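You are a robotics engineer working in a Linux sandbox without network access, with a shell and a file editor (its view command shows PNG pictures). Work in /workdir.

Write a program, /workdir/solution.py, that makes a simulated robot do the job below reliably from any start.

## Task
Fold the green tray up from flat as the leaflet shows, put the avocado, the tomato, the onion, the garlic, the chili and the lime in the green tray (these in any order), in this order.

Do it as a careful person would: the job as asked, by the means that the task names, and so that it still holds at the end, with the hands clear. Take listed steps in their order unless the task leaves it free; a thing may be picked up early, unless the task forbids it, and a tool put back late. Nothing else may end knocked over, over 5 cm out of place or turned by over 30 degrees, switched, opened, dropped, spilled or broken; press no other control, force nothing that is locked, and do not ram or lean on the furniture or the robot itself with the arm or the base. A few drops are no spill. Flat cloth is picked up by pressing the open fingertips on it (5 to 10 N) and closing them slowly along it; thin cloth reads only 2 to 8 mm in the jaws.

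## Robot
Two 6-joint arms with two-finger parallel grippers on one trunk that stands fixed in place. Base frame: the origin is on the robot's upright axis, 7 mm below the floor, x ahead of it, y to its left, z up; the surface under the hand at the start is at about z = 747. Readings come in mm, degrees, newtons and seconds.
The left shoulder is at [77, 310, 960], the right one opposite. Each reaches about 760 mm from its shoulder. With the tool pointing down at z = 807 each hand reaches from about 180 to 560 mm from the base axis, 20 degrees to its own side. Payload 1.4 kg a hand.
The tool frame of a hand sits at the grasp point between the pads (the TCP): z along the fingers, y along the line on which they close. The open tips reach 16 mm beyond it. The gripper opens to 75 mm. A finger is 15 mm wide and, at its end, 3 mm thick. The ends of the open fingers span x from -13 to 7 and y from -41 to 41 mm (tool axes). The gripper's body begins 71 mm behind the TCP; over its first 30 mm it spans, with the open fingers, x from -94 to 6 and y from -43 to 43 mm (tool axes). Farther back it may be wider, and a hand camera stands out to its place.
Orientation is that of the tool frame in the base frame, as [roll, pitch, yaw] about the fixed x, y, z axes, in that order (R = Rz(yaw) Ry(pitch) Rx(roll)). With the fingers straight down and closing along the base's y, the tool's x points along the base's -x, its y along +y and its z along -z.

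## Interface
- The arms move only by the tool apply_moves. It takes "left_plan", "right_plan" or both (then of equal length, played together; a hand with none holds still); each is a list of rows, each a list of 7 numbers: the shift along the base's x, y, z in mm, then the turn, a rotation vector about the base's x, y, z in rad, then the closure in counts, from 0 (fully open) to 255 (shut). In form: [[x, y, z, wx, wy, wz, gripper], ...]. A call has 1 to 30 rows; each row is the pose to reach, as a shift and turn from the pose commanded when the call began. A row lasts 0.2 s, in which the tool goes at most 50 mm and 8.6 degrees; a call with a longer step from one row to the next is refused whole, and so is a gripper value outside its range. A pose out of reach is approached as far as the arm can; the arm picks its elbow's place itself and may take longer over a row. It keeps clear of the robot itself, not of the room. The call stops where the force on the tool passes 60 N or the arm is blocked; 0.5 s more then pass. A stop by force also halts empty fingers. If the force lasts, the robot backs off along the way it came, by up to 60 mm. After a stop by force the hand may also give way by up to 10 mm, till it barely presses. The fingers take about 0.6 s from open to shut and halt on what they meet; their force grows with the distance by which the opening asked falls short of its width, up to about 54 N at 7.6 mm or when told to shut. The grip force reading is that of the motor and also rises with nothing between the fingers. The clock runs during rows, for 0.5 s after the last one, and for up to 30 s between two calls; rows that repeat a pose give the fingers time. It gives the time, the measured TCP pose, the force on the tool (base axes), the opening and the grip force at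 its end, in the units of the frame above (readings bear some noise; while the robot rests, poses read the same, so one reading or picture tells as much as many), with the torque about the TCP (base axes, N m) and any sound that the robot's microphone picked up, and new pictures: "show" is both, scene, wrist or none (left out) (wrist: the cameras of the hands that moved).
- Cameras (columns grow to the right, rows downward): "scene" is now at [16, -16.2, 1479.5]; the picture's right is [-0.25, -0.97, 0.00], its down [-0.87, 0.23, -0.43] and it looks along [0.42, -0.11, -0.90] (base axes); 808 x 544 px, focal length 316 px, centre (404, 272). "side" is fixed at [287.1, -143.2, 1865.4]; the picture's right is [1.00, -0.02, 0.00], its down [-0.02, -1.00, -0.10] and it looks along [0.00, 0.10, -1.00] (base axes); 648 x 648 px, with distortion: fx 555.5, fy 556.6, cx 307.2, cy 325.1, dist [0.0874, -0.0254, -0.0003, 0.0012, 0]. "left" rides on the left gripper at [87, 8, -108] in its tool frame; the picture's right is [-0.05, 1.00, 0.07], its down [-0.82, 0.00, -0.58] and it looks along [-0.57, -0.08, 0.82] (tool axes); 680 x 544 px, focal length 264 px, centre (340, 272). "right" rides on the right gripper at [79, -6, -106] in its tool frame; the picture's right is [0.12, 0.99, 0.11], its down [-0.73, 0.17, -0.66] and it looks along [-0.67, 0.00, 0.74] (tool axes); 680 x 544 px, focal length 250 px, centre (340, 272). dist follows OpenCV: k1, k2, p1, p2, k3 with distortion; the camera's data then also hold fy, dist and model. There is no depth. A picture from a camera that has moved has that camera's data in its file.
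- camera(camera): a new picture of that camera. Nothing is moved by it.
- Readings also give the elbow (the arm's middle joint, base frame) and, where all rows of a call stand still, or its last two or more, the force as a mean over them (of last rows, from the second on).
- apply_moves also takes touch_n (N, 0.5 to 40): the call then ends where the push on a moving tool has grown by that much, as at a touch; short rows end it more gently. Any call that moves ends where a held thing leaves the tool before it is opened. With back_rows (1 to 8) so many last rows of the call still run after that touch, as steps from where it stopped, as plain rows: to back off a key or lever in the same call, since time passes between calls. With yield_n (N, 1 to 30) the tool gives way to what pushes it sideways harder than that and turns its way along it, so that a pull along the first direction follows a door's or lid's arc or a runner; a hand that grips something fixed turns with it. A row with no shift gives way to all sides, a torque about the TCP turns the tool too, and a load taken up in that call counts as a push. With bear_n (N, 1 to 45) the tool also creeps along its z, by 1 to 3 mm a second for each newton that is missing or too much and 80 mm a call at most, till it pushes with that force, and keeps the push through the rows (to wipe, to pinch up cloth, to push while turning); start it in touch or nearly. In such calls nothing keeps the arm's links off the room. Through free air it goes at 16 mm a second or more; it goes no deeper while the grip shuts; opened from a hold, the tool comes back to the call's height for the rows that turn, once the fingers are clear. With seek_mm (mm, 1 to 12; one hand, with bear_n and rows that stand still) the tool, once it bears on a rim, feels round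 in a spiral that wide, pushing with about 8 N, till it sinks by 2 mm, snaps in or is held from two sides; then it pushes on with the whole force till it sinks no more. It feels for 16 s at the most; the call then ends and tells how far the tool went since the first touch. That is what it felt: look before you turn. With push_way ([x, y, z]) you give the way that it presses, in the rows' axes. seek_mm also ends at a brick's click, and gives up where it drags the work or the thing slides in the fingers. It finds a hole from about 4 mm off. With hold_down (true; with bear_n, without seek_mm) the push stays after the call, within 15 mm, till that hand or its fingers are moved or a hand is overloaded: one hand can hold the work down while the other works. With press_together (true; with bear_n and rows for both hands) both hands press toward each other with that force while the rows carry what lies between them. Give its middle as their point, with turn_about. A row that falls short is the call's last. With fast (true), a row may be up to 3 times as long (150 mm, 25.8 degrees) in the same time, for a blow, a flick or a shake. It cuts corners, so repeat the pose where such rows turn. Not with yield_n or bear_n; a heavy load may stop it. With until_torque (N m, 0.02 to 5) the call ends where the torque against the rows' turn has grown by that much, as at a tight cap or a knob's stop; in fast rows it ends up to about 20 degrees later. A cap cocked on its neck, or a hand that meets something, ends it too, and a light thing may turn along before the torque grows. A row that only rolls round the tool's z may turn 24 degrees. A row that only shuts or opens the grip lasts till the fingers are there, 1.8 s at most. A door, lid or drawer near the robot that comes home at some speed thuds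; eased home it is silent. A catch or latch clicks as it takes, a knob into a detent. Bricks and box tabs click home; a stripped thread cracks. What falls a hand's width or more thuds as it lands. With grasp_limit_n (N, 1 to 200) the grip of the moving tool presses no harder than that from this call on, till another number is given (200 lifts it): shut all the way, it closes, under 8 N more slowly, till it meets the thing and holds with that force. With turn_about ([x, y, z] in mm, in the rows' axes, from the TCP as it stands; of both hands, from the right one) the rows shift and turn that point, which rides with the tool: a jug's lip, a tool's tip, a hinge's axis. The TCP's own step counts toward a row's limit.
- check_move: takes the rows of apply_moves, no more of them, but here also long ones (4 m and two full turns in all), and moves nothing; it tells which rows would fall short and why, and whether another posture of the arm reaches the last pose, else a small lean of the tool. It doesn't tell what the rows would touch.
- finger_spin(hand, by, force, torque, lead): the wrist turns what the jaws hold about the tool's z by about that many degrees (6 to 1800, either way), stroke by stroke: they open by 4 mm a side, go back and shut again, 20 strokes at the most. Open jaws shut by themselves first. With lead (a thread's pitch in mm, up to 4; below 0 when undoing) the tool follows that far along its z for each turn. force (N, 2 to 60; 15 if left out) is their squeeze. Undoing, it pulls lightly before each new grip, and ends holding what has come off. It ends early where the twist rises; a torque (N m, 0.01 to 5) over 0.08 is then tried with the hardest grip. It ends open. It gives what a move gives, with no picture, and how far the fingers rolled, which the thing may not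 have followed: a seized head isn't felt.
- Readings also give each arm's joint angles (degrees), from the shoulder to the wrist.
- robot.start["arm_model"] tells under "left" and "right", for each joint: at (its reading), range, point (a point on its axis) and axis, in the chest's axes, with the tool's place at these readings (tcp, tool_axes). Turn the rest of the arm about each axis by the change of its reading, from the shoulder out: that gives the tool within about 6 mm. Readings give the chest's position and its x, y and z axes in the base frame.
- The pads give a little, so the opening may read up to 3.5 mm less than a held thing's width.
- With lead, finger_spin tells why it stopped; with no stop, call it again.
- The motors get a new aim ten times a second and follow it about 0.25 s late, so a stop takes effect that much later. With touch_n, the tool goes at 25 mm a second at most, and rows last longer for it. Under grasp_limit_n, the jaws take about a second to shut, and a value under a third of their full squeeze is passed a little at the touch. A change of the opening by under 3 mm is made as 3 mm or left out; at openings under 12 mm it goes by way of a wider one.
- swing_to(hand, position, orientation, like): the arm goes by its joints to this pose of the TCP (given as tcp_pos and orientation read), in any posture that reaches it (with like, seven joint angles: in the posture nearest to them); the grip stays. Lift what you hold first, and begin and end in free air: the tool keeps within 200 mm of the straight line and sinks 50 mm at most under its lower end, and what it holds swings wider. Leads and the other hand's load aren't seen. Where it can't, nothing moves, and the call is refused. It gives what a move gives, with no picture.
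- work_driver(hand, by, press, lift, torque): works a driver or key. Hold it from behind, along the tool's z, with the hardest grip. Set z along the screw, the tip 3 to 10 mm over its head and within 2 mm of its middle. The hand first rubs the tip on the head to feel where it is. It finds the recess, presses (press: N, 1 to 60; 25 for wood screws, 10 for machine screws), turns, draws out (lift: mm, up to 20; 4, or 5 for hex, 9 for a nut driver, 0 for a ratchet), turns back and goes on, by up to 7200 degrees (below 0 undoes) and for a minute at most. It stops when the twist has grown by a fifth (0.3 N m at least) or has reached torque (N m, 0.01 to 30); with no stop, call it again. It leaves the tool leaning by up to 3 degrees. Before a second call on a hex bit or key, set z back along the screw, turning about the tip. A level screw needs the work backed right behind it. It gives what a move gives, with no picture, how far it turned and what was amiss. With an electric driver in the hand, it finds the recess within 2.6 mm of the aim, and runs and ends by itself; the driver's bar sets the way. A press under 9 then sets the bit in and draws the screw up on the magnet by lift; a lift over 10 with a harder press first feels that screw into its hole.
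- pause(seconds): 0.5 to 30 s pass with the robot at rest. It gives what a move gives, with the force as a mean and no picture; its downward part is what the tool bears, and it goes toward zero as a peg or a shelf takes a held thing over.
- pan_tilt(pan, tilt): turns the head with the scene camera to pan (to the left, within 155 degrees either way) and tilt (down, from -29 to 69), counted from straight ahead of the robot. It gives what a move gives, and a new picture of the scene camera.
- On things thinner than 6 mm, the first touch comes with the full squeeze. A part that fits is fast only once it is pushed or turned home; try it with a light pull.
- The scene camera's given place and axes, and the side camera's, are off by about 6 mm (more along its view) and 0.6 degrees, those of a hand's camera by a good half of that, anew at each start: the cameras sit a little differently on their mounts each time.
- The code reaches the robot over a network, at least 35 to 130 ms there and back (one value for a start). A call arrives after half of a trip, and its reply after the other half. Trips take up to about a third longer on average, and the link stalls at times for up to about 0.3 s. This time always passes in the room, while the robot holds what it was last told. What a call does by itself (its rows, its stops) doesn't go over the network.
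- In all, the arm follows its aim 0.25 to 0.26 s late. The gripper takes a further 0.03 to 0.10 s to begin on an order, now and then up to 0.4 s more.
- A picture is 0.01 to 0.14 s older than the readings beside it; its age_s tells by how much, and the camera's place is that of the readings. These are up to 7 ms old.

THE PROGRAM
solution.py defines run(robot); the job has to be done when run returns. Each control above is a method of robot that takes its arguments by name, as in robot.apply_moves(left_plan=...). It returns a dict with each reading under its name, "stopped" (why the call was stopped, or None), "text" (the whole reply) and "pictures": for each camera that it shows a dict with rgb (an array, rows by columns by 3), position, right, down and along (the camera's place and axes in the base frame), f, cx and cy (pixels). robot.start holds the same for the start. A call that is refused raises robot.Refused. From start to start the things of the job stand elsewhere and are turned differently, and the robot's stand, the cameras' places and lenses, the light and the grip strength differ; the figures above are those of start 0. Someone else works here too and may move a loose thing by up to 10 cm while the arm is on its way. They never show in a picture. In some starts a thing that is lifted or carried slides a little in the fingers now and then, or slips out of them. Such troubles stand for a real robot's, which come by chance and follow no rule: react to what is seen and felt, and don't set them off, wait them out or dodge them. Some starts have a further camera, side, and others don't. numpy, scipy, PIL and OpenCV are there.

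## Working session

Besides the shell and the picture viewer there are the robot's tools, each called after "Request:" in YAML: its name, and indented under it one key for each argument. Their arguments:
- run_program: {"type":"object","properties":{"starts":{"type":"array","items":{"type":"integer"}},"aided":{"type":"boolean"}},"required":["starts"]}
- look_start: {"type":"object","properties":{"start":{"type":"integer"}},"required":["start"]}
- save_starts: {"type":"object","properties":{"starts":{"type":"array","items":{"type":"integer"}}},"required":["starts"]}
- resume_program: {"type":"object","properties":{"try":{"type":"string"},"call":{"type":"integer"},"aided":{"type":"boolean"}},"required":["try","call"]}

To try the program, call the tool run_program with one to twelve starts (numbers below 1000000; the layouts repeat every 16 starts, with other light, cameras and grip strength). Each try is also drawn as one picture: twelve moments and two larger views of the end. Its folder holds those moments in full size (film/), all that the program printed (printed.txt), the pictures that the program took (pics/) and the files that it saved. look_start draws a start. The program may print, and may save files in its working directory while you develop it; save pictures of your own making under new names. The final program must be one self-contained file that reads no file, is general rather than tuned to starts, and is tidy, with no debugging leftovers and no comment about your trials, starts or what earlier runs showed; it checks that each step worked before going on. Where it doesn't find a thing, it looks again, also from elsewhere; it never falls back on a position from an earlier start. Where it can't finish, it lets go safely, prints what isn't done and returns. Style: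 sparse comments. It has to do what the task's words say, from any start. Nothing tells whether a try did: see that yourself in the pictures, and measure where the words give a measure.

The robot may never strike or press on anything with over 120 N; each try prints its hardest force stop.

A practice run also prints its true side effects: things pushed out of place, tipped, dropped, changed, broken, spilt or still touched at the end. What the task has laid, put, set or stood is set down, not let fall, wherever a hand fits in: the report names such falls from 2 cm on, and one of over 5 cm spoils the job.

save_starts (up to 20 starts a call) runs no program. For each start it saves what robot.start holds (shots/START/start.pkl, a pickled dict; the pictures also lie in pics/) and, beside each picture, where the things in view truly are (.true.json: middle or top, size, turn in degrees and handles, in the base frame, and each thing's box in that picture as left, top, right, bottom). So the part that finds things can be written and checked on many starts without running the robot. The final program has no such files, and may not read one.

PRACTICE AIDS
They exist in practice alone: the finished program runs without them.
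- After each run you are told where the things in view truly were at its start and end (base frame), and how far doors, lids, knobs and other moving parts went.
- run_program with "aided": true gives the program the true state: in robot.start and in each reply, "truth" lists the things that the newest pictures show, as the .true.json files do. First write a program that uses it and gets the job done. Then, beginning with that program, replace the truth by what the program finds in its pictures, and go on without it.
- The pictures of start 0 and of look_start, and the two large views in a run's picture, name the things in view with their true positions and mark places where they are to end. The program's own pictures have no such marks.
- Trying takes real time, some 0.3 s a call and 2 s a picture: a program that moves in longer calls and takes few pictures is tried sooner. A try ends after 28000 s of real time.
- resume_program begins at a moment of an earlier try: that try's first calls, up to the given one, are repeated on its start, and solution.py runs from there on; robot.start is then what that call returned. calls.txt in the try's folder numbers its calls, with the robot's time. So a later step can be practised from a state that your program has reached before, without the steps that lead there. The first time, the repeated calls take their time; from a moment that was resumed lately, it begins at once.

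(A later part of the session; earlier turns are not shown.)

```bash
cd /workdir && wc -l src/*.py && cat src/60_fold.py
```

```text
   94 src/00_geom.py
   74 src/10_arm.py
   85 src/20_card.py
  326 src/30_est.py
  211 src/40_motion.py
  290 src/50_scene.py
  142 src/55_slide.py
  327 src/60_fold.py
  347 src/70_pick.py
   14 src/90_run.py
 1910 total
# ---------------------------------------------------------------- folding

# How a panel is pried up. Rows: its angle, the hand's roll, the opening, the push inwards and upwards.
WALL_COURSE = np.array([(0, 19, 66, 13, 4), (12, 19, 60, 15, 4), (28, 19, 54, 15, 2),
                        (60, 10, 30, 11, 0), (88, 10, 30, 8, 0)])
FLAP_COURSE = np.array([(0, 19, 40, 6, 2), (8, 24, 40, 5.5, 2.5), (25, 40, 40, 4, 2.5),
                        (50, 40, 40, 4, 2), (64, 30, 35, 4, 1)])


def leaning_out(arm, angle):
    return turn(-angle * arm.side * X) @ arm.sideways


def at_end(arm, inward, height):
    """A point on the tray's middle line, given from the fold of the end wall on the arm's side."""
    return np.array([0, arm.side * (HALF_LENGTH - inward), height])


def inspect(body, arm, ranges, sx=0):
    """Looks along the tray from beyond its end, where the walls, the ears and the end flap all show."""
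    for attempt in range(4):
        if attempt:
            body.belief.blur(body.belief.FOLD, 7)
        if attempt > 1:
            find_tray(body)
        arm.rise(105)
        arm.other.steady()
        vantage = [30 * sx, arm.side * (170 + 15 * abs(sx)), 110 + 15 * attempt]
        arm.use().to(vantage, leaning_out(arm, 15 + 7 * abs(sx)), width=0, grasp_limit_n=200)
        if body.look(arm.hand, 6, ranges).fits:
            return
    raise Failed('the tray does not look as it should')


def strayed(belief, frame):
    """Whether the tray has slid well away from where it stood."""
    origin, axes = belief.tray()
    return norm(origin - frame[0]) > 18 or angle_between(axes, frame[1]) > 7


def hold_down(body, arm, x, y, roll=0):
    """Keeps the tray in place with a fingertip on its floor."""
    spot = np.array([x, y, CARD])
    if strayed(body.belief, body.workplace):
        lay_ready(body)
    if not arm.stance or norm(arm.stance[0] - spot) > 1 or strayed(body.belief, arm.frame):
        arm.other.park()
        inspect(body, arm, {})
        arm.use().to(spot + 100 * Z, turn(roll * Y) @ leaning_out(arm, 35 if roll else 27), CORNER)
        arm.to(spot + 12 * Z)
        arm.to(spot - Z, step=6)
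        arm.brace(spot, 30)


def pry(body, arm, fold, edge, upright, lean, course, effort, press):
    """Lifts a panel by its free edge till it keeps a bend. The fingertip bites on the edge with one corner and
    rocks onto its other corner, which raises the edge far enough for the pad to scoop it up."""
    out, across, length = unit((edge - fold) * [1, 1, 0]), upright[:, 0], norm(edge - fold)
    rest, top = max(np.arcsin(edge[2] / length) / RAD, 0), course[-1][0]

    def pose(angle, gap, below, push=None, rocked=1., step=40.):
        roll, width, inward, up = (np.interp(angle, course[:, 0], column) for column in course.T[1:])
        inward, up = push or (effort * inward, up)
        yaw, roll, tilt = (np.interp(rocked, (0, .5, 1), v) for v in ((9, 9, -1), (9, 9, roll), (-5, 15, lean)))
        R = turn(yaw * np.cross(across, out)) @ turn(roll * np.cross(Z, out)) @ turn(tilt * np.cross(Z, across))
        arm.add(fold + (length * cos(angle) + gap) * out + max(length * sin(angle) - below, 0) * Z, R @ upright,
                CORNER + width / 2 * (out @ upright), up * Z - inward * out, width, step)
        return arm

    rocking, low = (0, .5, .8, 1) if edge[2] < 6 else [1], edge[2] < 9
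    arm.rise(90)
    arm.use()
    pose(rest, 10, min(edge[2] - 85, -22), (0, 0)).run()
    pose(rest, 10, -22, (0, 0)).run()
    body.look(arm.hand, 1)
    arm.use()
    pose(rest, 7, -8, (0, 0), rocking[0]).run()
    pose(rest, 7, 11, (0, -5 * low), rocking[0], 5).run()
    press -= np.clip(arm.force()[2] - 8.5, -3, 4)
    for rocked in rocking:
        pose(rest, 0, 11, (13 * effort, -press) if low else None, rocked, 6).run()
    for angle in np.linspace(rest + 5, top, 14):
        pose(angle, -angle * length / 2000, np.interp(angle, (8, 35), (np.clip(edge[2], 3, 11), 11)), step=4)
    arm.run()
    for share in (.8, .6, .45):
        pose(top * share, 4, 11, (0, 0), step=12)
    pose(top * .45, 18, -15, (0, 0), step=12).run()


def crease_wall(body, arm, sx, y, far):
    """Folds a started wall far over and holds it there, so that it springs back to nearly upright."""
    rest = body.belief.angle('wall', sx)

    def behind(angle):
        return np.array([sx * (HALF_WIDTH + 42 * cos(angle) + 5 * sin(angle)), y,
                         1.5 + 42 * sin(angle) - 3 * cos(angle)])

    def under_edge(angle, gap):
        return np.array([sx * (HALF_WIDTH + WALL * cos(angle) + gap), y, WALL * sin(angle) - 14])

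    def rolled(angle):
        return turn(sx * np.clip((angle - 80) / 3, 0, 20) * Y) @ leaning_out(arm, 28)

    arm.rise(85)
    arm.grip(0, 200)
    arm.use().to([*under_edge(rest, 14)[:2], 85], rolled(0), CORNER)
    arm.add(under_edge(rest, 14), step=20)
    for angle in np.arange(rest, 80, 10):
        arm.add(under_edge(angle, 5), push=-4 * sx * X, step=8)
    for angle in np.linspace(90, far, 7):
        arm.add(behind(angle), rolled(angle), push=8 * np.array([-sx * sin(angle), 0, cos(angle)]), step=10)
    arm.to(behind(far), push=np.array([-sx * 6, 0, -14]), step=8)
    body.call('pause', seconds=10)
    for angle in np.linspace(far - 6, 60, 6):
        arm.add(behind(angle), rolled(angle), step=15)
    arm.to(behind(60) + 50 * Z)
    inspect(body, arm, {('wall', sx): (10, 110), ('ear', sx, 1): (-45, 5), ('ear', sx, -1): (-45, 5)}, sx)


def fold_ear(body, arm, sx, far):
    """Sweeps an ear well past square, so that it stays turned in."""
    wall, rest = body.belief.angle('wall', sx), body.belief.angle('ear', sx, arm.side)

    def behind(angle, along=52, up=20):
        return np.array([sx * (HALF_WIDTH + up * cos(wall) - along * sin(angle) * sin(wall)),
                         arm.side * (EAR_ROOT + along * cos(angle)),
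                         1.5 + up * sin(wall) + along * sin(angle) * cos(wall)])

    def rolled(angle):  # the tip has to lead: a push on the ear's top would dig its foot into the card
        return turn(sx * np.interp(angle, (-30, 0, 55, 100), (5, 22, 22, 0)) * Y) @ leaning_out(arm, 25)

    arm.rise(90)
    arm.use().to([*behind(rest - 25)[:2], 90], rolled(rest - 25), width=0, grasp_limit_n=200)
    arm.add(behind(rest - 25) + 5 * Z, step=20)
    for stretch in np.array_split([*np.linspace(rest - 10, far, 12), far, far], 4):
        for angle in stretch:
            push = np.array([-2 * sx * cos(angle), -2 * arm.side * sin(angle), 1.5 * (5 < angle < 90)])
            arm.add(behind(angle), rolled(angle), push=push, step=12)
        arm.run()
        if norm(arm.force()) > 13:
            break
    for angle in np.linspace(angle, angle / 3, 7):
        arm.add(behind(angle), step=15)
    arm.to([*behind(angle)[:2], 95])
    inspect(body, arm, {('ear', sx, arm.side): (-20, 110)})


def roll_over(arm):
    """Sweeps the flap up and over the ears with a finger's back, till the jaws are astride the double wall."""
    def sweep(inward, height, width, ahead, up):
        back = TIP - arm.side * (width / 2 + 1.5) * Y
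        arm.add(at_end(arm, inward, height), DOWN, back, up * Z - arm.side * ahead * Y, width, 6)

    arm.rise(110)
    arm.use().to(at_end(arm, -124, 115), DOWN, width=0, grasp_limit_n=200)
    arm.add(at_end(arm, -126, 25), step=20)
    for waypoint in ((-120, 6, 0, 0, 0), (-108, 6, 0, 2, 0), (-99, 27, 0, 3, 1), (-87, 46, 0, 4, 1),
                     (-72, 63, 0, 4, 1), (-54, 75, 0, 4, 1), (-26, 79, 0, 4, 0), (0, 82, 0, 4, 0),
                     (20, 80, 30, 4, 0), (34, 72, 58, 3, -2)):
        sweep(*waypoint)
    for _ in range(3):  # the sweep drives the ears inwards; easing off lets them spring back from under the flap
        for waypoint in ((38, 68, 64, 0, -2), (39, 60, 64, -2, -4), (38, 50, 63, -2, -4)):
            sweep(*waypoint)
            arm.run()
        if arm.force()[2] < 11:
            break
    for inward, height, width, down in ((36, 42, 52, 4), (32, 34, 36, 4), (26, 27, 28, 4),
                                        (30, 20, 33, 1), (30, 10, 33, 1)):
        sweep(inward, height, width, 0, -down)
        arm.run()
        if arm.force()[2] > 20:
            return False
    return True


def gather(arm):
    """Does the same for a curled flap: one finger pushes its wall upright, the other comes down on the curl."""
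    arm.rise(110)
    arm.use()
    for inward, height, roll, width, ahead in ((-66, 100, 35, 72, 0), (-64, 20, 35, 72, 0), (-35, 29, 35, 72, 2),
                                               (-2, 40, 35, 72, 5), (-2, 42, 35, 48, 5), (-2, 37, 15, 42, 4),
                                               (-2, 28, 0, 32, 3), (-3, 11, 0, 33, 0)):
        arm.to(at_end(arm, inward, height), turn(-roll * arm.side * X) @ DOWN, TIP + arm.side * width / 2 * Y,
               -arm.side * ahead * Y, width, 30 if height > 90 else 7)
        if arm.force()[2] > 20:
            return False
    return True


def lock_tabs(arm):
    """Squeezes the double wall till its tabs stand over their slots, lets them sink in and presses them home."""
    def rock(inward, height):
        for angle in (6, -6, 0):  # rocking lets the inner wall creep along the pad
            arm.add(at_end(arm, inward, height), turn(angle * Y) @ DOWN, step=5)
        arm.run()

    for width in (33, 28, 23, 18, 14):
        arm.add(at_end(arm, width / 2 - 2, 11), point=TIP, width=width, step=6)
    for _ in range(5):
        arm.to(at_end(arm, 6, 11), width=0, step=2, grasp_limit_n=200)
        rock(4, 12)
        if arm.opening() < 10.5:
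            break
        arm.grip(arm.opening() + 4, 200)
    closed = 6 < arm.grip(0, 10) < 12
    if closed:
        rock(3.4, 4)
    arm.to(at_end(arm, 3.4, 8), step=6)
    arm.grip(40, 200)
    return closed


def press_rim(arm):
    """Feels for the rim and presses it level."""
    arm.grip(0, 200)
    for inward in (3.4, -1, 8):
        arm.use().to(at_end(arm, inward, 80), arm.sideways)
        arm.to(at_end(arm, inward, 59), step=6)
        for press in (16, 24, 30, 36):
            arm.to(at_end(arm, inward, 57), push=-press * Z, step=6)
            felt = arm.force()[2]
            if not press / 2 - 5 < felt < 19:
                break
        arm.to(at_end(arm, inward, 59), step=6)
        if felt > 15:
            break
    arm.rise(90)


def until(done, steps, trouble):
    """Yields one step after another while the work is not done."""
    for step in steps:
        if done():
            return
        yield step
    if not done():
        raise Failed(trouble)


def raise_wall(body, sx):
    body.stage = 'far wall' if sx > 0 else 'the rest'
    lay_ready(body)
    belief, (origin, axes) = body.belief, body.workplace
    arm = body.arms[1 if origin[1] + 140 * sx * axes[1, 0] > 0 else -1]
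    y = arm.side * np.clip((160 if sx > 0 else 50) - arm.side * origin[1], -55, 95)
    hold = body, arm.other, -18 * sx, y - 12 * arm.side, -22 * sx
    for effort in until(lambda: belief.angle('wall', sx) > 32, (1, 1, 1.15, .9, 1.25, 1.1),
                        'a long wall would not come up'):
        hold_down(*hold)
        edge = belief.folded(('wall', sx), [sx * (HALF_WIDTH + WALL), y, 0])
        pry(body, arm, np.array([sx * HALF_WIDTH, y, 0]), edge, arm.sideways, 28, WALL_COURSE, effort, 8)
        inspect(body, arm, {('wall', sx): (0, 85)}, sx)
    for depth in until(lambda: belief.angle('wall', sx) > 79, (144, 147, 150, 154), 'a long wall does not stay up'):
        hold_down(*hold)
        crease_wall(body, arm, sx, y, depth)


def end_spans(sy, outer, rim, inner, walls, ears):
    return {('outer', sy): outer, ('rim', sy): rim, ('inner', sy): inner, ('wall', 1): walls, ('wall', -1): walls,
            ('ear', 1, sy): ears, ('ear', -1, sy): ears}


def start_flap(body, arm):
    for press in until(lambda: body.belief.angle('outer', arm.side) > 8, (5, 3, 7, 1, 5),
                       'an end flap would not come up'):
        hold_down(body, arm.other, 0, -85 * arm.side)
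        edge = body.belief.folded(('inner', arm.side), at_end(arm, -FLAP, 0))
        pry(body, arm, at_end(arm, 0, 0), edge, DOWN, 18, FLAP_COURSE, .95, press)
        inspect(body, arm, end_spans(arm.side, (0, 70), (-5, 55), (-3, 8), (76, 88), (60, 76)))


def tuck_ears(body, arm):
    hold_down(body, arm.other, 0, -85 * arm.side)
    inspect(body, arm, {('ear', sx, arm.side): (-45, 100) for sx in (1, -1)})
    for sx in (1, -1):
        for depth in until(lambda: body.belief.angle('ear', sx, arm.side) > 72, (140, 150, 158),
                           'an ear does not stay in'):
            hold_down(body, arm.other, 0, -85 * arm.side)
            fold_ear(body, arm, sx, depth)


def close_end(body, arm):
    belief, sy, clicks, rolled = body.belief, arm.side, body.clicks, False
    spans = end_spans(sy, (0, 100), (-45, 140), (30, 60), (80, 90), (70, 95))

    def locked():
        return body.clicks >= clicks + 2

    hold_down(body, arm.other, 0, -85 * sy)
    inspect(body, arm, spans)
    for _ in until(locked, range(4), 'the tabs of the %s end did not click home' % arm.hand):
        start_flap(body, arm)
        hold_down(body, arm.other, 0, -85 * sy)
        curled = belief.angle('rim', sy) + belief.angle('inner', sy) > (55 if rolled else 85)
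        rolled = (gather if curled else roll_over)(arm)
        if not rolled:
            arm.grip(OPEN, 200)
        elif lock_tabs(arm):
            inspect(body, arm, dict.fromkeys(spans, (88, 91)))
            press_rim(arm)
        inspect(body, arm, {} if locked() else spans)


def persist(step, body, *arguments):
    """Takes a step, and after a mishap lets go and begins it anew."""
    for last in (False, False, True):
        try:
            return step(body, *arguments)
        except Failed as trouble:
            if last:
                raise
            print('Beginning a step anew: %s.' % trouble)
            body.let_go()


def fold_tray(body):
    find_tray(body)
    for arm in body.arms.values():
        persist(calibrate, body, arm)
    for sx in (1, -1):
        persist(raise_wall, body, sx)
    for step, sides in ((tuck_ears, (1, -1)), (start_flap, (-1, 1)), (close_end, (1, -1))):
        for side in sides:
            persist(step, body, body.arms[side])
    body.belief.finished = True
```

```bash
cd /workdir && cat src/70_pick.py src/90_run.py
```

```text
# ---------------------------------------------------------------- packing

SQUEEZE = {'tomato': 5, 'chili': 6, 'garlic': 8, 'lime': 8, 'onion': 10, 'avocado': 14}
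PAD = np.array([-6, 0, -4.])  # the middle of the pads
CARRY = 104.  # height of a carried thing's middle
WALL_POINTS = np.array(box((-85, 85), range(-130, 131, 10), (20, 38, 55))
                       + box(range(-80, 81, 10), (-135, -125, 125, 135), (20, 38, 55)), float)
DECK = Solid(box((-200, 180), (-440, 440), (700, 826)))  # the plate that carries the arms
DECK_POINTS = np.array(box((90, 120, 150, 180), range(-440, 441, 12), [826]), float)
Hold = namedtuple('Hold', 'cost at R point width')  # at: a point of the thing; point: where that lies in the hand


def hand_shape(arm, width):
    return hand_solids(*WORLD, width)[:4] + [LENS.placed(arm.lens, np.eye(3))]


def hand_gap(shape, p, R, points):
    local = (points - p) @ R
    return min(solid.gap(local).min(initial=99) for solid in shape)


def lowest(shape, R):
    return min((solid.points @ R[2]).min() for solid in shape)


def crowded(gap, wanted):
    return max(wanted - gap, 0) ** 2 / 8


def obstacles(body, but):
    origin, axes = body.belief.tray()
    others = [t for n, t in body.things.items() if n != but and n not in body.packed]
    others += [t.placed(origin, axes) for t in body.packed.values()]
    return np.vstack([DECK_POINTS, origin + WALL_POINTS @ axes.T] + [t.surface() for t in others])


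def way_out(body, arm, hold):
    """The places and orientations by which a thing is lifted and drawn out in front of the leaflet."""
    level = body.belief.x[2]
    above = np.array([*(hold.at - 75 * hold.R[:, 2])[:2], level + CARRY - min(hold.R[2] @ (arm.lens - hold.point), 0)])
    clear = np.array([np.clip(above[0], 330, 390), above[1], level + CARRY])
    return (above, hold.R), (clear, arm.reaching(clear))


def leaflet_gap(body, arm, hold, shape):
    if not body.leaflet:
        return np.inf
    (above, R), (clear, upright) = way_out(body, arm, hold)
    poses = [(hold.at, R)] + [(above + t * (clear - above), turn(t * turn_of(upright @ R.T)) @ R) for t in (0, .25, .5)]
    corners, hand = body.leaflet.points, np.vstack([solid.points for solid in shape]) - hold.point
    frame = np.vstack([np.linspace(corners[i], corners[i + 1], 20) for i in (0, 2)])
    return min(min(body.leaflet.gap(at + hand @ R.T).min(), hand_gap(shape, at - R @ hold.point, R, frame))
               for at, R in poses)


def plan_grasp(body, arm, thing, like=None):
    """The most upright grasp across the thing that is within reach, clear of all else and leaves the thing in view."""
    out, points, options = unit((thing.centre - arm.shoulder) * [1, 1, 0]), obstacles(body, thing.name), []
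    points = points[norm(points - thing.centre) < 260]
    leans = [(0, 0), *itertools.product([*range(4, 48, 4), *range(48, 70, 2)], (0, 25, -25, 60, -60)),
             *itertools.product(range(8, 29, 4), (130, 180, -130))]
    for (lean, swerve), spin in itertools.product(leans, range(-100, 101, 10)):
        R = turn(lean * np.cross(turn(swerve * Z) @ out, Z)) @ turn((heading(out) + spin) * Z) @ DOWN
        askew = abs(R[:, 1] @ thing.axes[:, 0]) * ((thing.radii[0] + thing.blunt[0]) / 2 - thing.radii[1])
        change = 0 if like is None else min(angle_between(R, like) / 10, 2)
        repeat = sum(angle_between(R, failed) < 18 for failed in body.failed_grasps[thing.name])
        options.append((lean / 5 + askew ** 2 / 5 + 25 * R[2, 1] ** 2 + (spin / 70) ** 2 + change + 3 * repeat, R))
    best = Hold(90, *[None] * 4)
    arm.use(WORLD)
    for base, R in sorted(options, key=lambda o: o[0]):
        if base >= best.cost:
            break
        if arm.joints(thing.waist, R, 8 * Z)[1] < 4:
            continue
        span, up = 2 * max(thing.extent(R[:, 1]), thing.extent(-R[:, 1])), Z - R[2, 1] * R[:, 1]
        for play, depth in itertools.product((26, 14), (0, 4, 8)):
            width = min(span + play, OPEN)
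            shape, p = hand_shape(arm, width), thing.waist - R @ (PAD + depth * Z)
            p += max(thing.centre[2] - thing.radii[2] + 2 - lowest(shape, R) - p[2], 0) * up / up[2]
            hold = Hold(0, thing.waist, R, (thing.waist - p) @ R, width)
            cost = (base + depth ** 2 / 10 + crowded(-hold.point[0], 3) + crowded(-hold.point[2], -9) * 6
                    + crowded(hand_gap(shape[:2], p, R, thing.surface()), 10) * 4
                    + crowded(hand_gap(shape, p, R, points), 10) + crowded(arm.joints(p, R, 0 * Z)[1], 12))
            if cost < best.cost:
                eye = p + R @ arm.lens
                cost += crowded(leaflet_gap(body, arm, hold, shape), 25) / 2
                cost += 40 * np.mean(DECK.entry(eye, thing.surface() - eye, 5) < 1)
                best = min(best, hold._replace(cost=cost), key=lambda h: h.cost)
    return best if best.at is not None else None


def plan_place(arm, held, width, others):
    """Where and how to set a held thing down, in the tray's frame. Each hand fills the tray from its own end."""
    shape, points = hand_shape(arm, width), np.vstack([WALL_POINTS] + [t.surface() for t in others])
    spots, options = np.array(box(range(-60, 61, 6), range(-100, 101, 8), [0]), float), []
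    for yaw, lean in itertools.product(range(-30, 121, 30), (0, 14, 28)):
        R = turn(lean * np.cross(unit([3, -arm.side, 0]), Z)) @ turn(-arm.side * yaw * Z) @ DOWN
        thing = held.placed(-R @ held.centre, R)
        dip = thing.extent(-Z) - thing.radii[2]
        places = spots + (CARD + thing.radii[2] + min(dip, 6)) * Z
        gaps = [INSIDE @ abs(way[:2]) - places @ way - thing.extent(way) for way in (X, Y, -X, -Y)]
        for other in others:
            away = (places - other.centre) * [1, 1, 0]
            gaps.append(norm(away) - other.extent(unit(away)) - thing.extent(-unit(away)))
        costs = (np.maximum(10 - np.array(gaps), 0) ** 2).sum(0) / 8 + lean / 5 + dip / 3
        costs -= (arm.side * places[:, 1] + abs(places[:, 0])) / 12
        options += [(cost, at, R) for cost, at in zip(costs, places)]
    best = Hold(np.inf, *[None] * 4)
    arm.use()
    for base, at, R in sorted(options, key=lambda o: o[0]):
        if base >= best.cost:
            break
        cost = base + crowded(hand_gap(shape, at - R @ held.centre, R, points), 8)
        if cost < best.cost and arm.joints(at, R, held.centre)[1] > 8:
            best = Hold(cost, at, R, held.centre, width)
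    if best.at is None:
        raise Failed('the tray is out of reach')
    return best


class Errand:
    """Takes one thing from the table to the tray."""

    def __init__(self, body, thing):
        self.body, self.thing, self.name, self.felt_level = body, thing, thing.name, None
        self.arm = body.arms[1 if thing.centre[1] > 0 else -1]
        self.held = None
        self.plan()

    def plan(self, like=None):
        """Plans the grasp. A long thing that lies far off and across the arm is first to be swivelled."""
        body, arm, thing = self.body, self.arm, self.thing
        self.hold, self.swivel, out = plan_grasp(body, arm, thing, like), 0, (thing.centre - arm.shoulder)[:2]
        swivel = (heading(out) - heading(thing.axes[:, 0]) + 90) % 180 - 90
        if self.name in TAPERED and abs(swivel) > 25 and norm(out) > 570:
            turned = Thing(self.name, thing.centre, turn(swivel * Z) @ thing.axes, thing.radii)
            hold = plan_grasp(body, arm, turned, like)
            if hold and (not self.hold or hold.cost + 8 < self.hold.cost):
                self.hold, self.swivel = hold._replace(cost=hold.cost + 8), swivel

    def holding(self):
        return self.arm.width == 0 and self.arm.opening() > 10

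    def locate(self, touching=False):
        """Finds the thing with the hand camera, unless that is too low down, and tells how far off it was."""
        body, (p, R), known = self.body, self.arm.tool(), self.thing
        if (p + R @ self.arm.lens)[2] > body.belief.x[2] + 68:
            seen = identify(body, body.view(self.arm.hand), self.felt_level if touching else None)
            if self.name not in seen and not touching:
                body.empty_spots.append(known.centre)
                raise Failed('the %s is no longer in sight' % self.name)
            body.things.update({name: thing for name, thing in seen.items() if name == self.name or thing.doubt < 1.3})
            self.thing = seen.get(self.name, known)
            if touching and self.thing.doubt > known.doubt + .45:  # the hand's shadow spoils the outline
                self.thing = known.placed(self.thing.middle - known.middle)
        level = self.felt_level or body.belief.x[2]
        self.thing = self.thing.placed((level + self.thing.radii[2] - self.thing.centre[2]) * Z)
        return norm((self.thing.middle - known.middle)[:2])

    def replan(self):
        """Looks at the thing and plans its grasp anew. Tells whether that is much the same as before."""
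        moved, before = self.locate(), self.hold
        self.plan(before.R)
        if not self.hold:
            raise Failed('there is no room to grasp the %s' % self.name)
        return moved < 20 and angle_between(self.hold.R, before.R) < 25

    def lower(self, at, way, beyond=0):
        """Comes the last bit of the way and presses on a little. Tells whether nothing stopped it early."""
        arm = self.arm
        arm.to(at - way, step=15)
        aim = at + np.clip(at - way - arm.where(), -4, 4) * [1, 1, 0]
        arm.add(aim, step=6)
        return not arm.to(aim - beyond * Z, step=4, touch_n=12) or norm(arm.where() - at) < 16

    def feel_table(self, at):
        """Presses the fingertips down from a place just over the table, which tells its level as this arm reads it."""
        arm = self.arm
        for depth in (7, 12, 17, 22):
            arm.to(at - depth * Z, step=4)
            if arm.force()[2] > 5:
                break
        p, R = arm.tool()
        self.felt_level = p[2] + lowest(hand_shape(arm, arm.width)[:2], R)

    def feel_short(self):
        """Does so a little short of the thing, for a hand that has to lean too far to do it astride the thing."""
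        arm, ahead = self.arm, unit(self.hold.R[:, 2] * [1, 1, 0])
        at = np.r_[(self.thing.centre - (self.thing.extent(-ahead) + 45) * ahead)[:2], self.body.belief.x[2] + 2]
        arm.to(at + 50 * Z, turn(heading(ahead) * Z) @ turn(-38 * Y) @ DOWN, TIP)
        self.lower(at, -20 * Z)
        self.feel_table(at)
        arm.to(at + 50 * Z, step=15)

    def sweep_round(self):
        """Swivels the thing by drawing its nearer end towards the arm with the shut fingertips."""
        arm, thing = self.arm, self.thing
        out, along = thing.centre - arm.shoulder, unit(thing.axes[:, 0] * [1, 1, 0])
        along *= -np.sign(out @ along) * (thing.radii[0] + thing.blunt[0])
        pivot = np.r_[thing.middle[:2], self.body.belief.x[2] + 4] - .3 * along
        behind = unit(self.swivel * np.cross(along, Z))

        def spot(angle, gap):
            return pivot + turn(angle * Z) @ (.6 * along + (thing.radii[1] + gap) * behind)

        arm.to(spot(0, 16) + 70 * Z, turn(heading(out) * Z) @ turn(-34 * Y) @ DOWN, TIP, width=0)
        self.lower(spot(0, 16), -25 * Z)
        for angle in np.linspace(0, self.swivel, 8):
            arm.add(spot(angle, -3), push=-Z, step=4)
        arm.to(spot(self.swivel, 15) + 70 * Z, step=15)

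    def leans_far(self):
        shape = hand_shape(self.arm, self.hold.width)
        return lowest(shape[2:], self.hold.R) < lowest(shape[:2], self.hold.R) + 15

    def close_in(self):
        """Comes nearer look by look, and starts from above again where the thing has moved."""
        body, arm = self.body, self.arm
        clear, upright = way_out(body, arm, self.hold)[1]
        arm.use(WORLD).to(clear + 30 * Z, upright, self.hold.point, width=OPEN, grasp_limit_n=200)
        for _ in range(6):
            above, R = way_out(body, arm, self.hold)[0]
            arm.to(above, R, self.hold.point)
            settled = self.replan()
            if self.swivel:
                return
            if not settled:
                continue
            if self.leans_far() and not self.felt_level:
                self.feel_short()
                continue
            arm.to(self.hold.at - 52 * self.hold.R[:, 2], self.hold.R, self.hold.point, width=self.hold.width, step=15)
            if self.replan():
                return
            arm.to(above)
        raise Failed('the %s does not lie still' % self.name)

    def grasp(self):
        body, arm, hold = self.body, self.arm, self.hold
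        arm.R, arm.point, arm.width = hold.R, hold.point, hold.width
        if not self.lower(hold.at, 48 * hold.R[:, 2]):
            raise Failed('something is in the way at the %s' % self.name)
        if not self.leans_far():
            self.feel_table(hold.at)
        if self.locate(True) > 24:
            raise Failed('the %s has moved' % self.name)
        at, self.hold = self.thing.waist, hold._replace(at=self.thing.waist)
        arm.to(at, step=5)
        short = np.clip(at - arm.where(), -3, [3, 3, 0])
        if norm(short) > 2:
            arm.to(at + short, step=5)
        arm.grip(0, SQUEEZE[self.name])
        body.call('pause', seconds=1)
        if arm.opening() < 2 * self.thing.radii[1] - 11:
            arm.grip(hold.width, 200)
            raise Failed('the jaws missed the %s' % self.name)
        held = self.thing.seen_from(*arm.tool())
        axis = held.axes[:, 0]
        squared = turn(np.cross(axis, unit(axis * [1, 0, 1])) / RAD * (self.name in TAPERED))  # by the jaws
        self.held = Thing(self.name, held.centre * [1, 0, 1], squared @ held.axes, held.radii)
        body.lifted.add(self.name)
        arm.add(at + 15 * Z, step=8)
        for at, R in way_out(body, arm, self.hold):
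            arm.to(at, R, step=18)

    def sight_tray(self):
        """Carries the thing over the tray and makes sure where that stands."""
        body, arm, belief = self.body, self.arm, self.body.belief
        for _ in range(3):
            frame = arm.use().frame
            arm.to([30, 10 * arm.side, CARRY], turn(-45 * arm.side * Z) @ DOWN, self.held.centre, step=20)
            if not body.look(arm.hand, 4).fits:
                aside = np.array([380, frame[0][1] + 330 * arm.side, frame[0][2] + CARRY])
                arm.use(WORLD).to(aside, DOWN, self.held.centre, step=20)
                if not sight_tray(belief, body.view('scene')):
                    break
            if not strayed(belief, frame):
                return
        raise Failed('the tray was not found')

    def release(self, hold):
        arm = self.arm
        arm.to(arm.where() + Z * (arm.force()[2] > 5), step=5)
        kept = self.holding()
        arm.grip(hold.width, SQUEEZE[self.name])
        arm.to(hold.at - 45 * hold.R[:, 2], step=10)
        return kept

    def deliver(self):
        body, arm, others = self.body, self.arm, list(self.body.packed.values())
        for _ in range(3):
            if self.holding():
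                self.sight_tray()
            if not self.holding():
                raise Failed('the %s slipped out of the fingers' % self.name)
            spot = plan_place(arm, self.held, min(arm.opening() + 11, OPEN), others)
            others.append(self.held.placed(spot.at - spot.R @ spot.point, spot.R))
            arm.to([*spot.at[:2], CARRY], spot.R, spot.point, step=20)
            if self.lower(spot.at, (spot.at[2] - CARRY + 10) * Z, 5):
                if self.release(spot):
                    body.packed[self.name] = others[-1]
                    body.things[self.name] = others[-1].placed(*body.belief.tray())
                return
            arm.to([*spot.at[:2], CARRY], step=15)
        raise Failed('there is no room in the tray for the %s' % self.name)

    def put_back(self):
        arm, hold = self.arm, self.hold
        arm.rise(CARRY - 15)
        for at, R in way_out(self.body, arm, hold)[::-1]:
            arm.to(at, R, hold.point, step=18)
        self.lower(hold.at, -20 * Z, 5)
        self.release(hold)

    def run(self):
        try:
            self.close_in()
            if self.swivel:
                self.sweep_round()
            else:
                self.grasp()
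                self.deliver()
        except Failed as trouble:
            print('Looking again: %s.' % trouble)
            self.arm.queue = []
            if self.hold:
                self.body.failed_grasps[self.name].append(self.hold.R)
            if self.holding():
                self.put_back()


def pack(body):
    """Packs the things one by one, the large and the easy ones first."""
    tries, body.empty_spots, body.failed_grasps = dict.fromkeys(KINDS, 0), [], {name: [] for name in KINDS}
    survey(body)
    while len(body.packed) < len(KINDS):
        errands = [Errand(body, thing) for name, thing in body.things.items()
                   if name not in body.packed and tries[name] < 6]
        errands = [errand for errand in errands if errand.hold]
        if not errands:
            raise Failed('the rest was not found or could not be taken')
        errand = min(errands, key=lambda e: e.hold.cost + 8 * tries[e.name] - e.thing.radii[0] / 3)
        tries[errand.name] += 1
        errand.run()
        survey(body)


def run(robot):
    body = Body(robot)
    try:
        fold_tray(body)
        persist(pack, body)
    except Exception as trouble:
        print('Stopped: %s.' % trouble)
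    try:
        body.let_go()
    except Exception as trouble:
        print('The hands may not be clear: %s.' % trouble)
    undone = ['folding the tray'] * (not body.belief.finished)
    undone += ['packing the ' + name for name in KINDS if name not in body.packed]
    print('Not done: %s.' % ', '.join(undone) if undone else 'The tray is folded and packed.')
```

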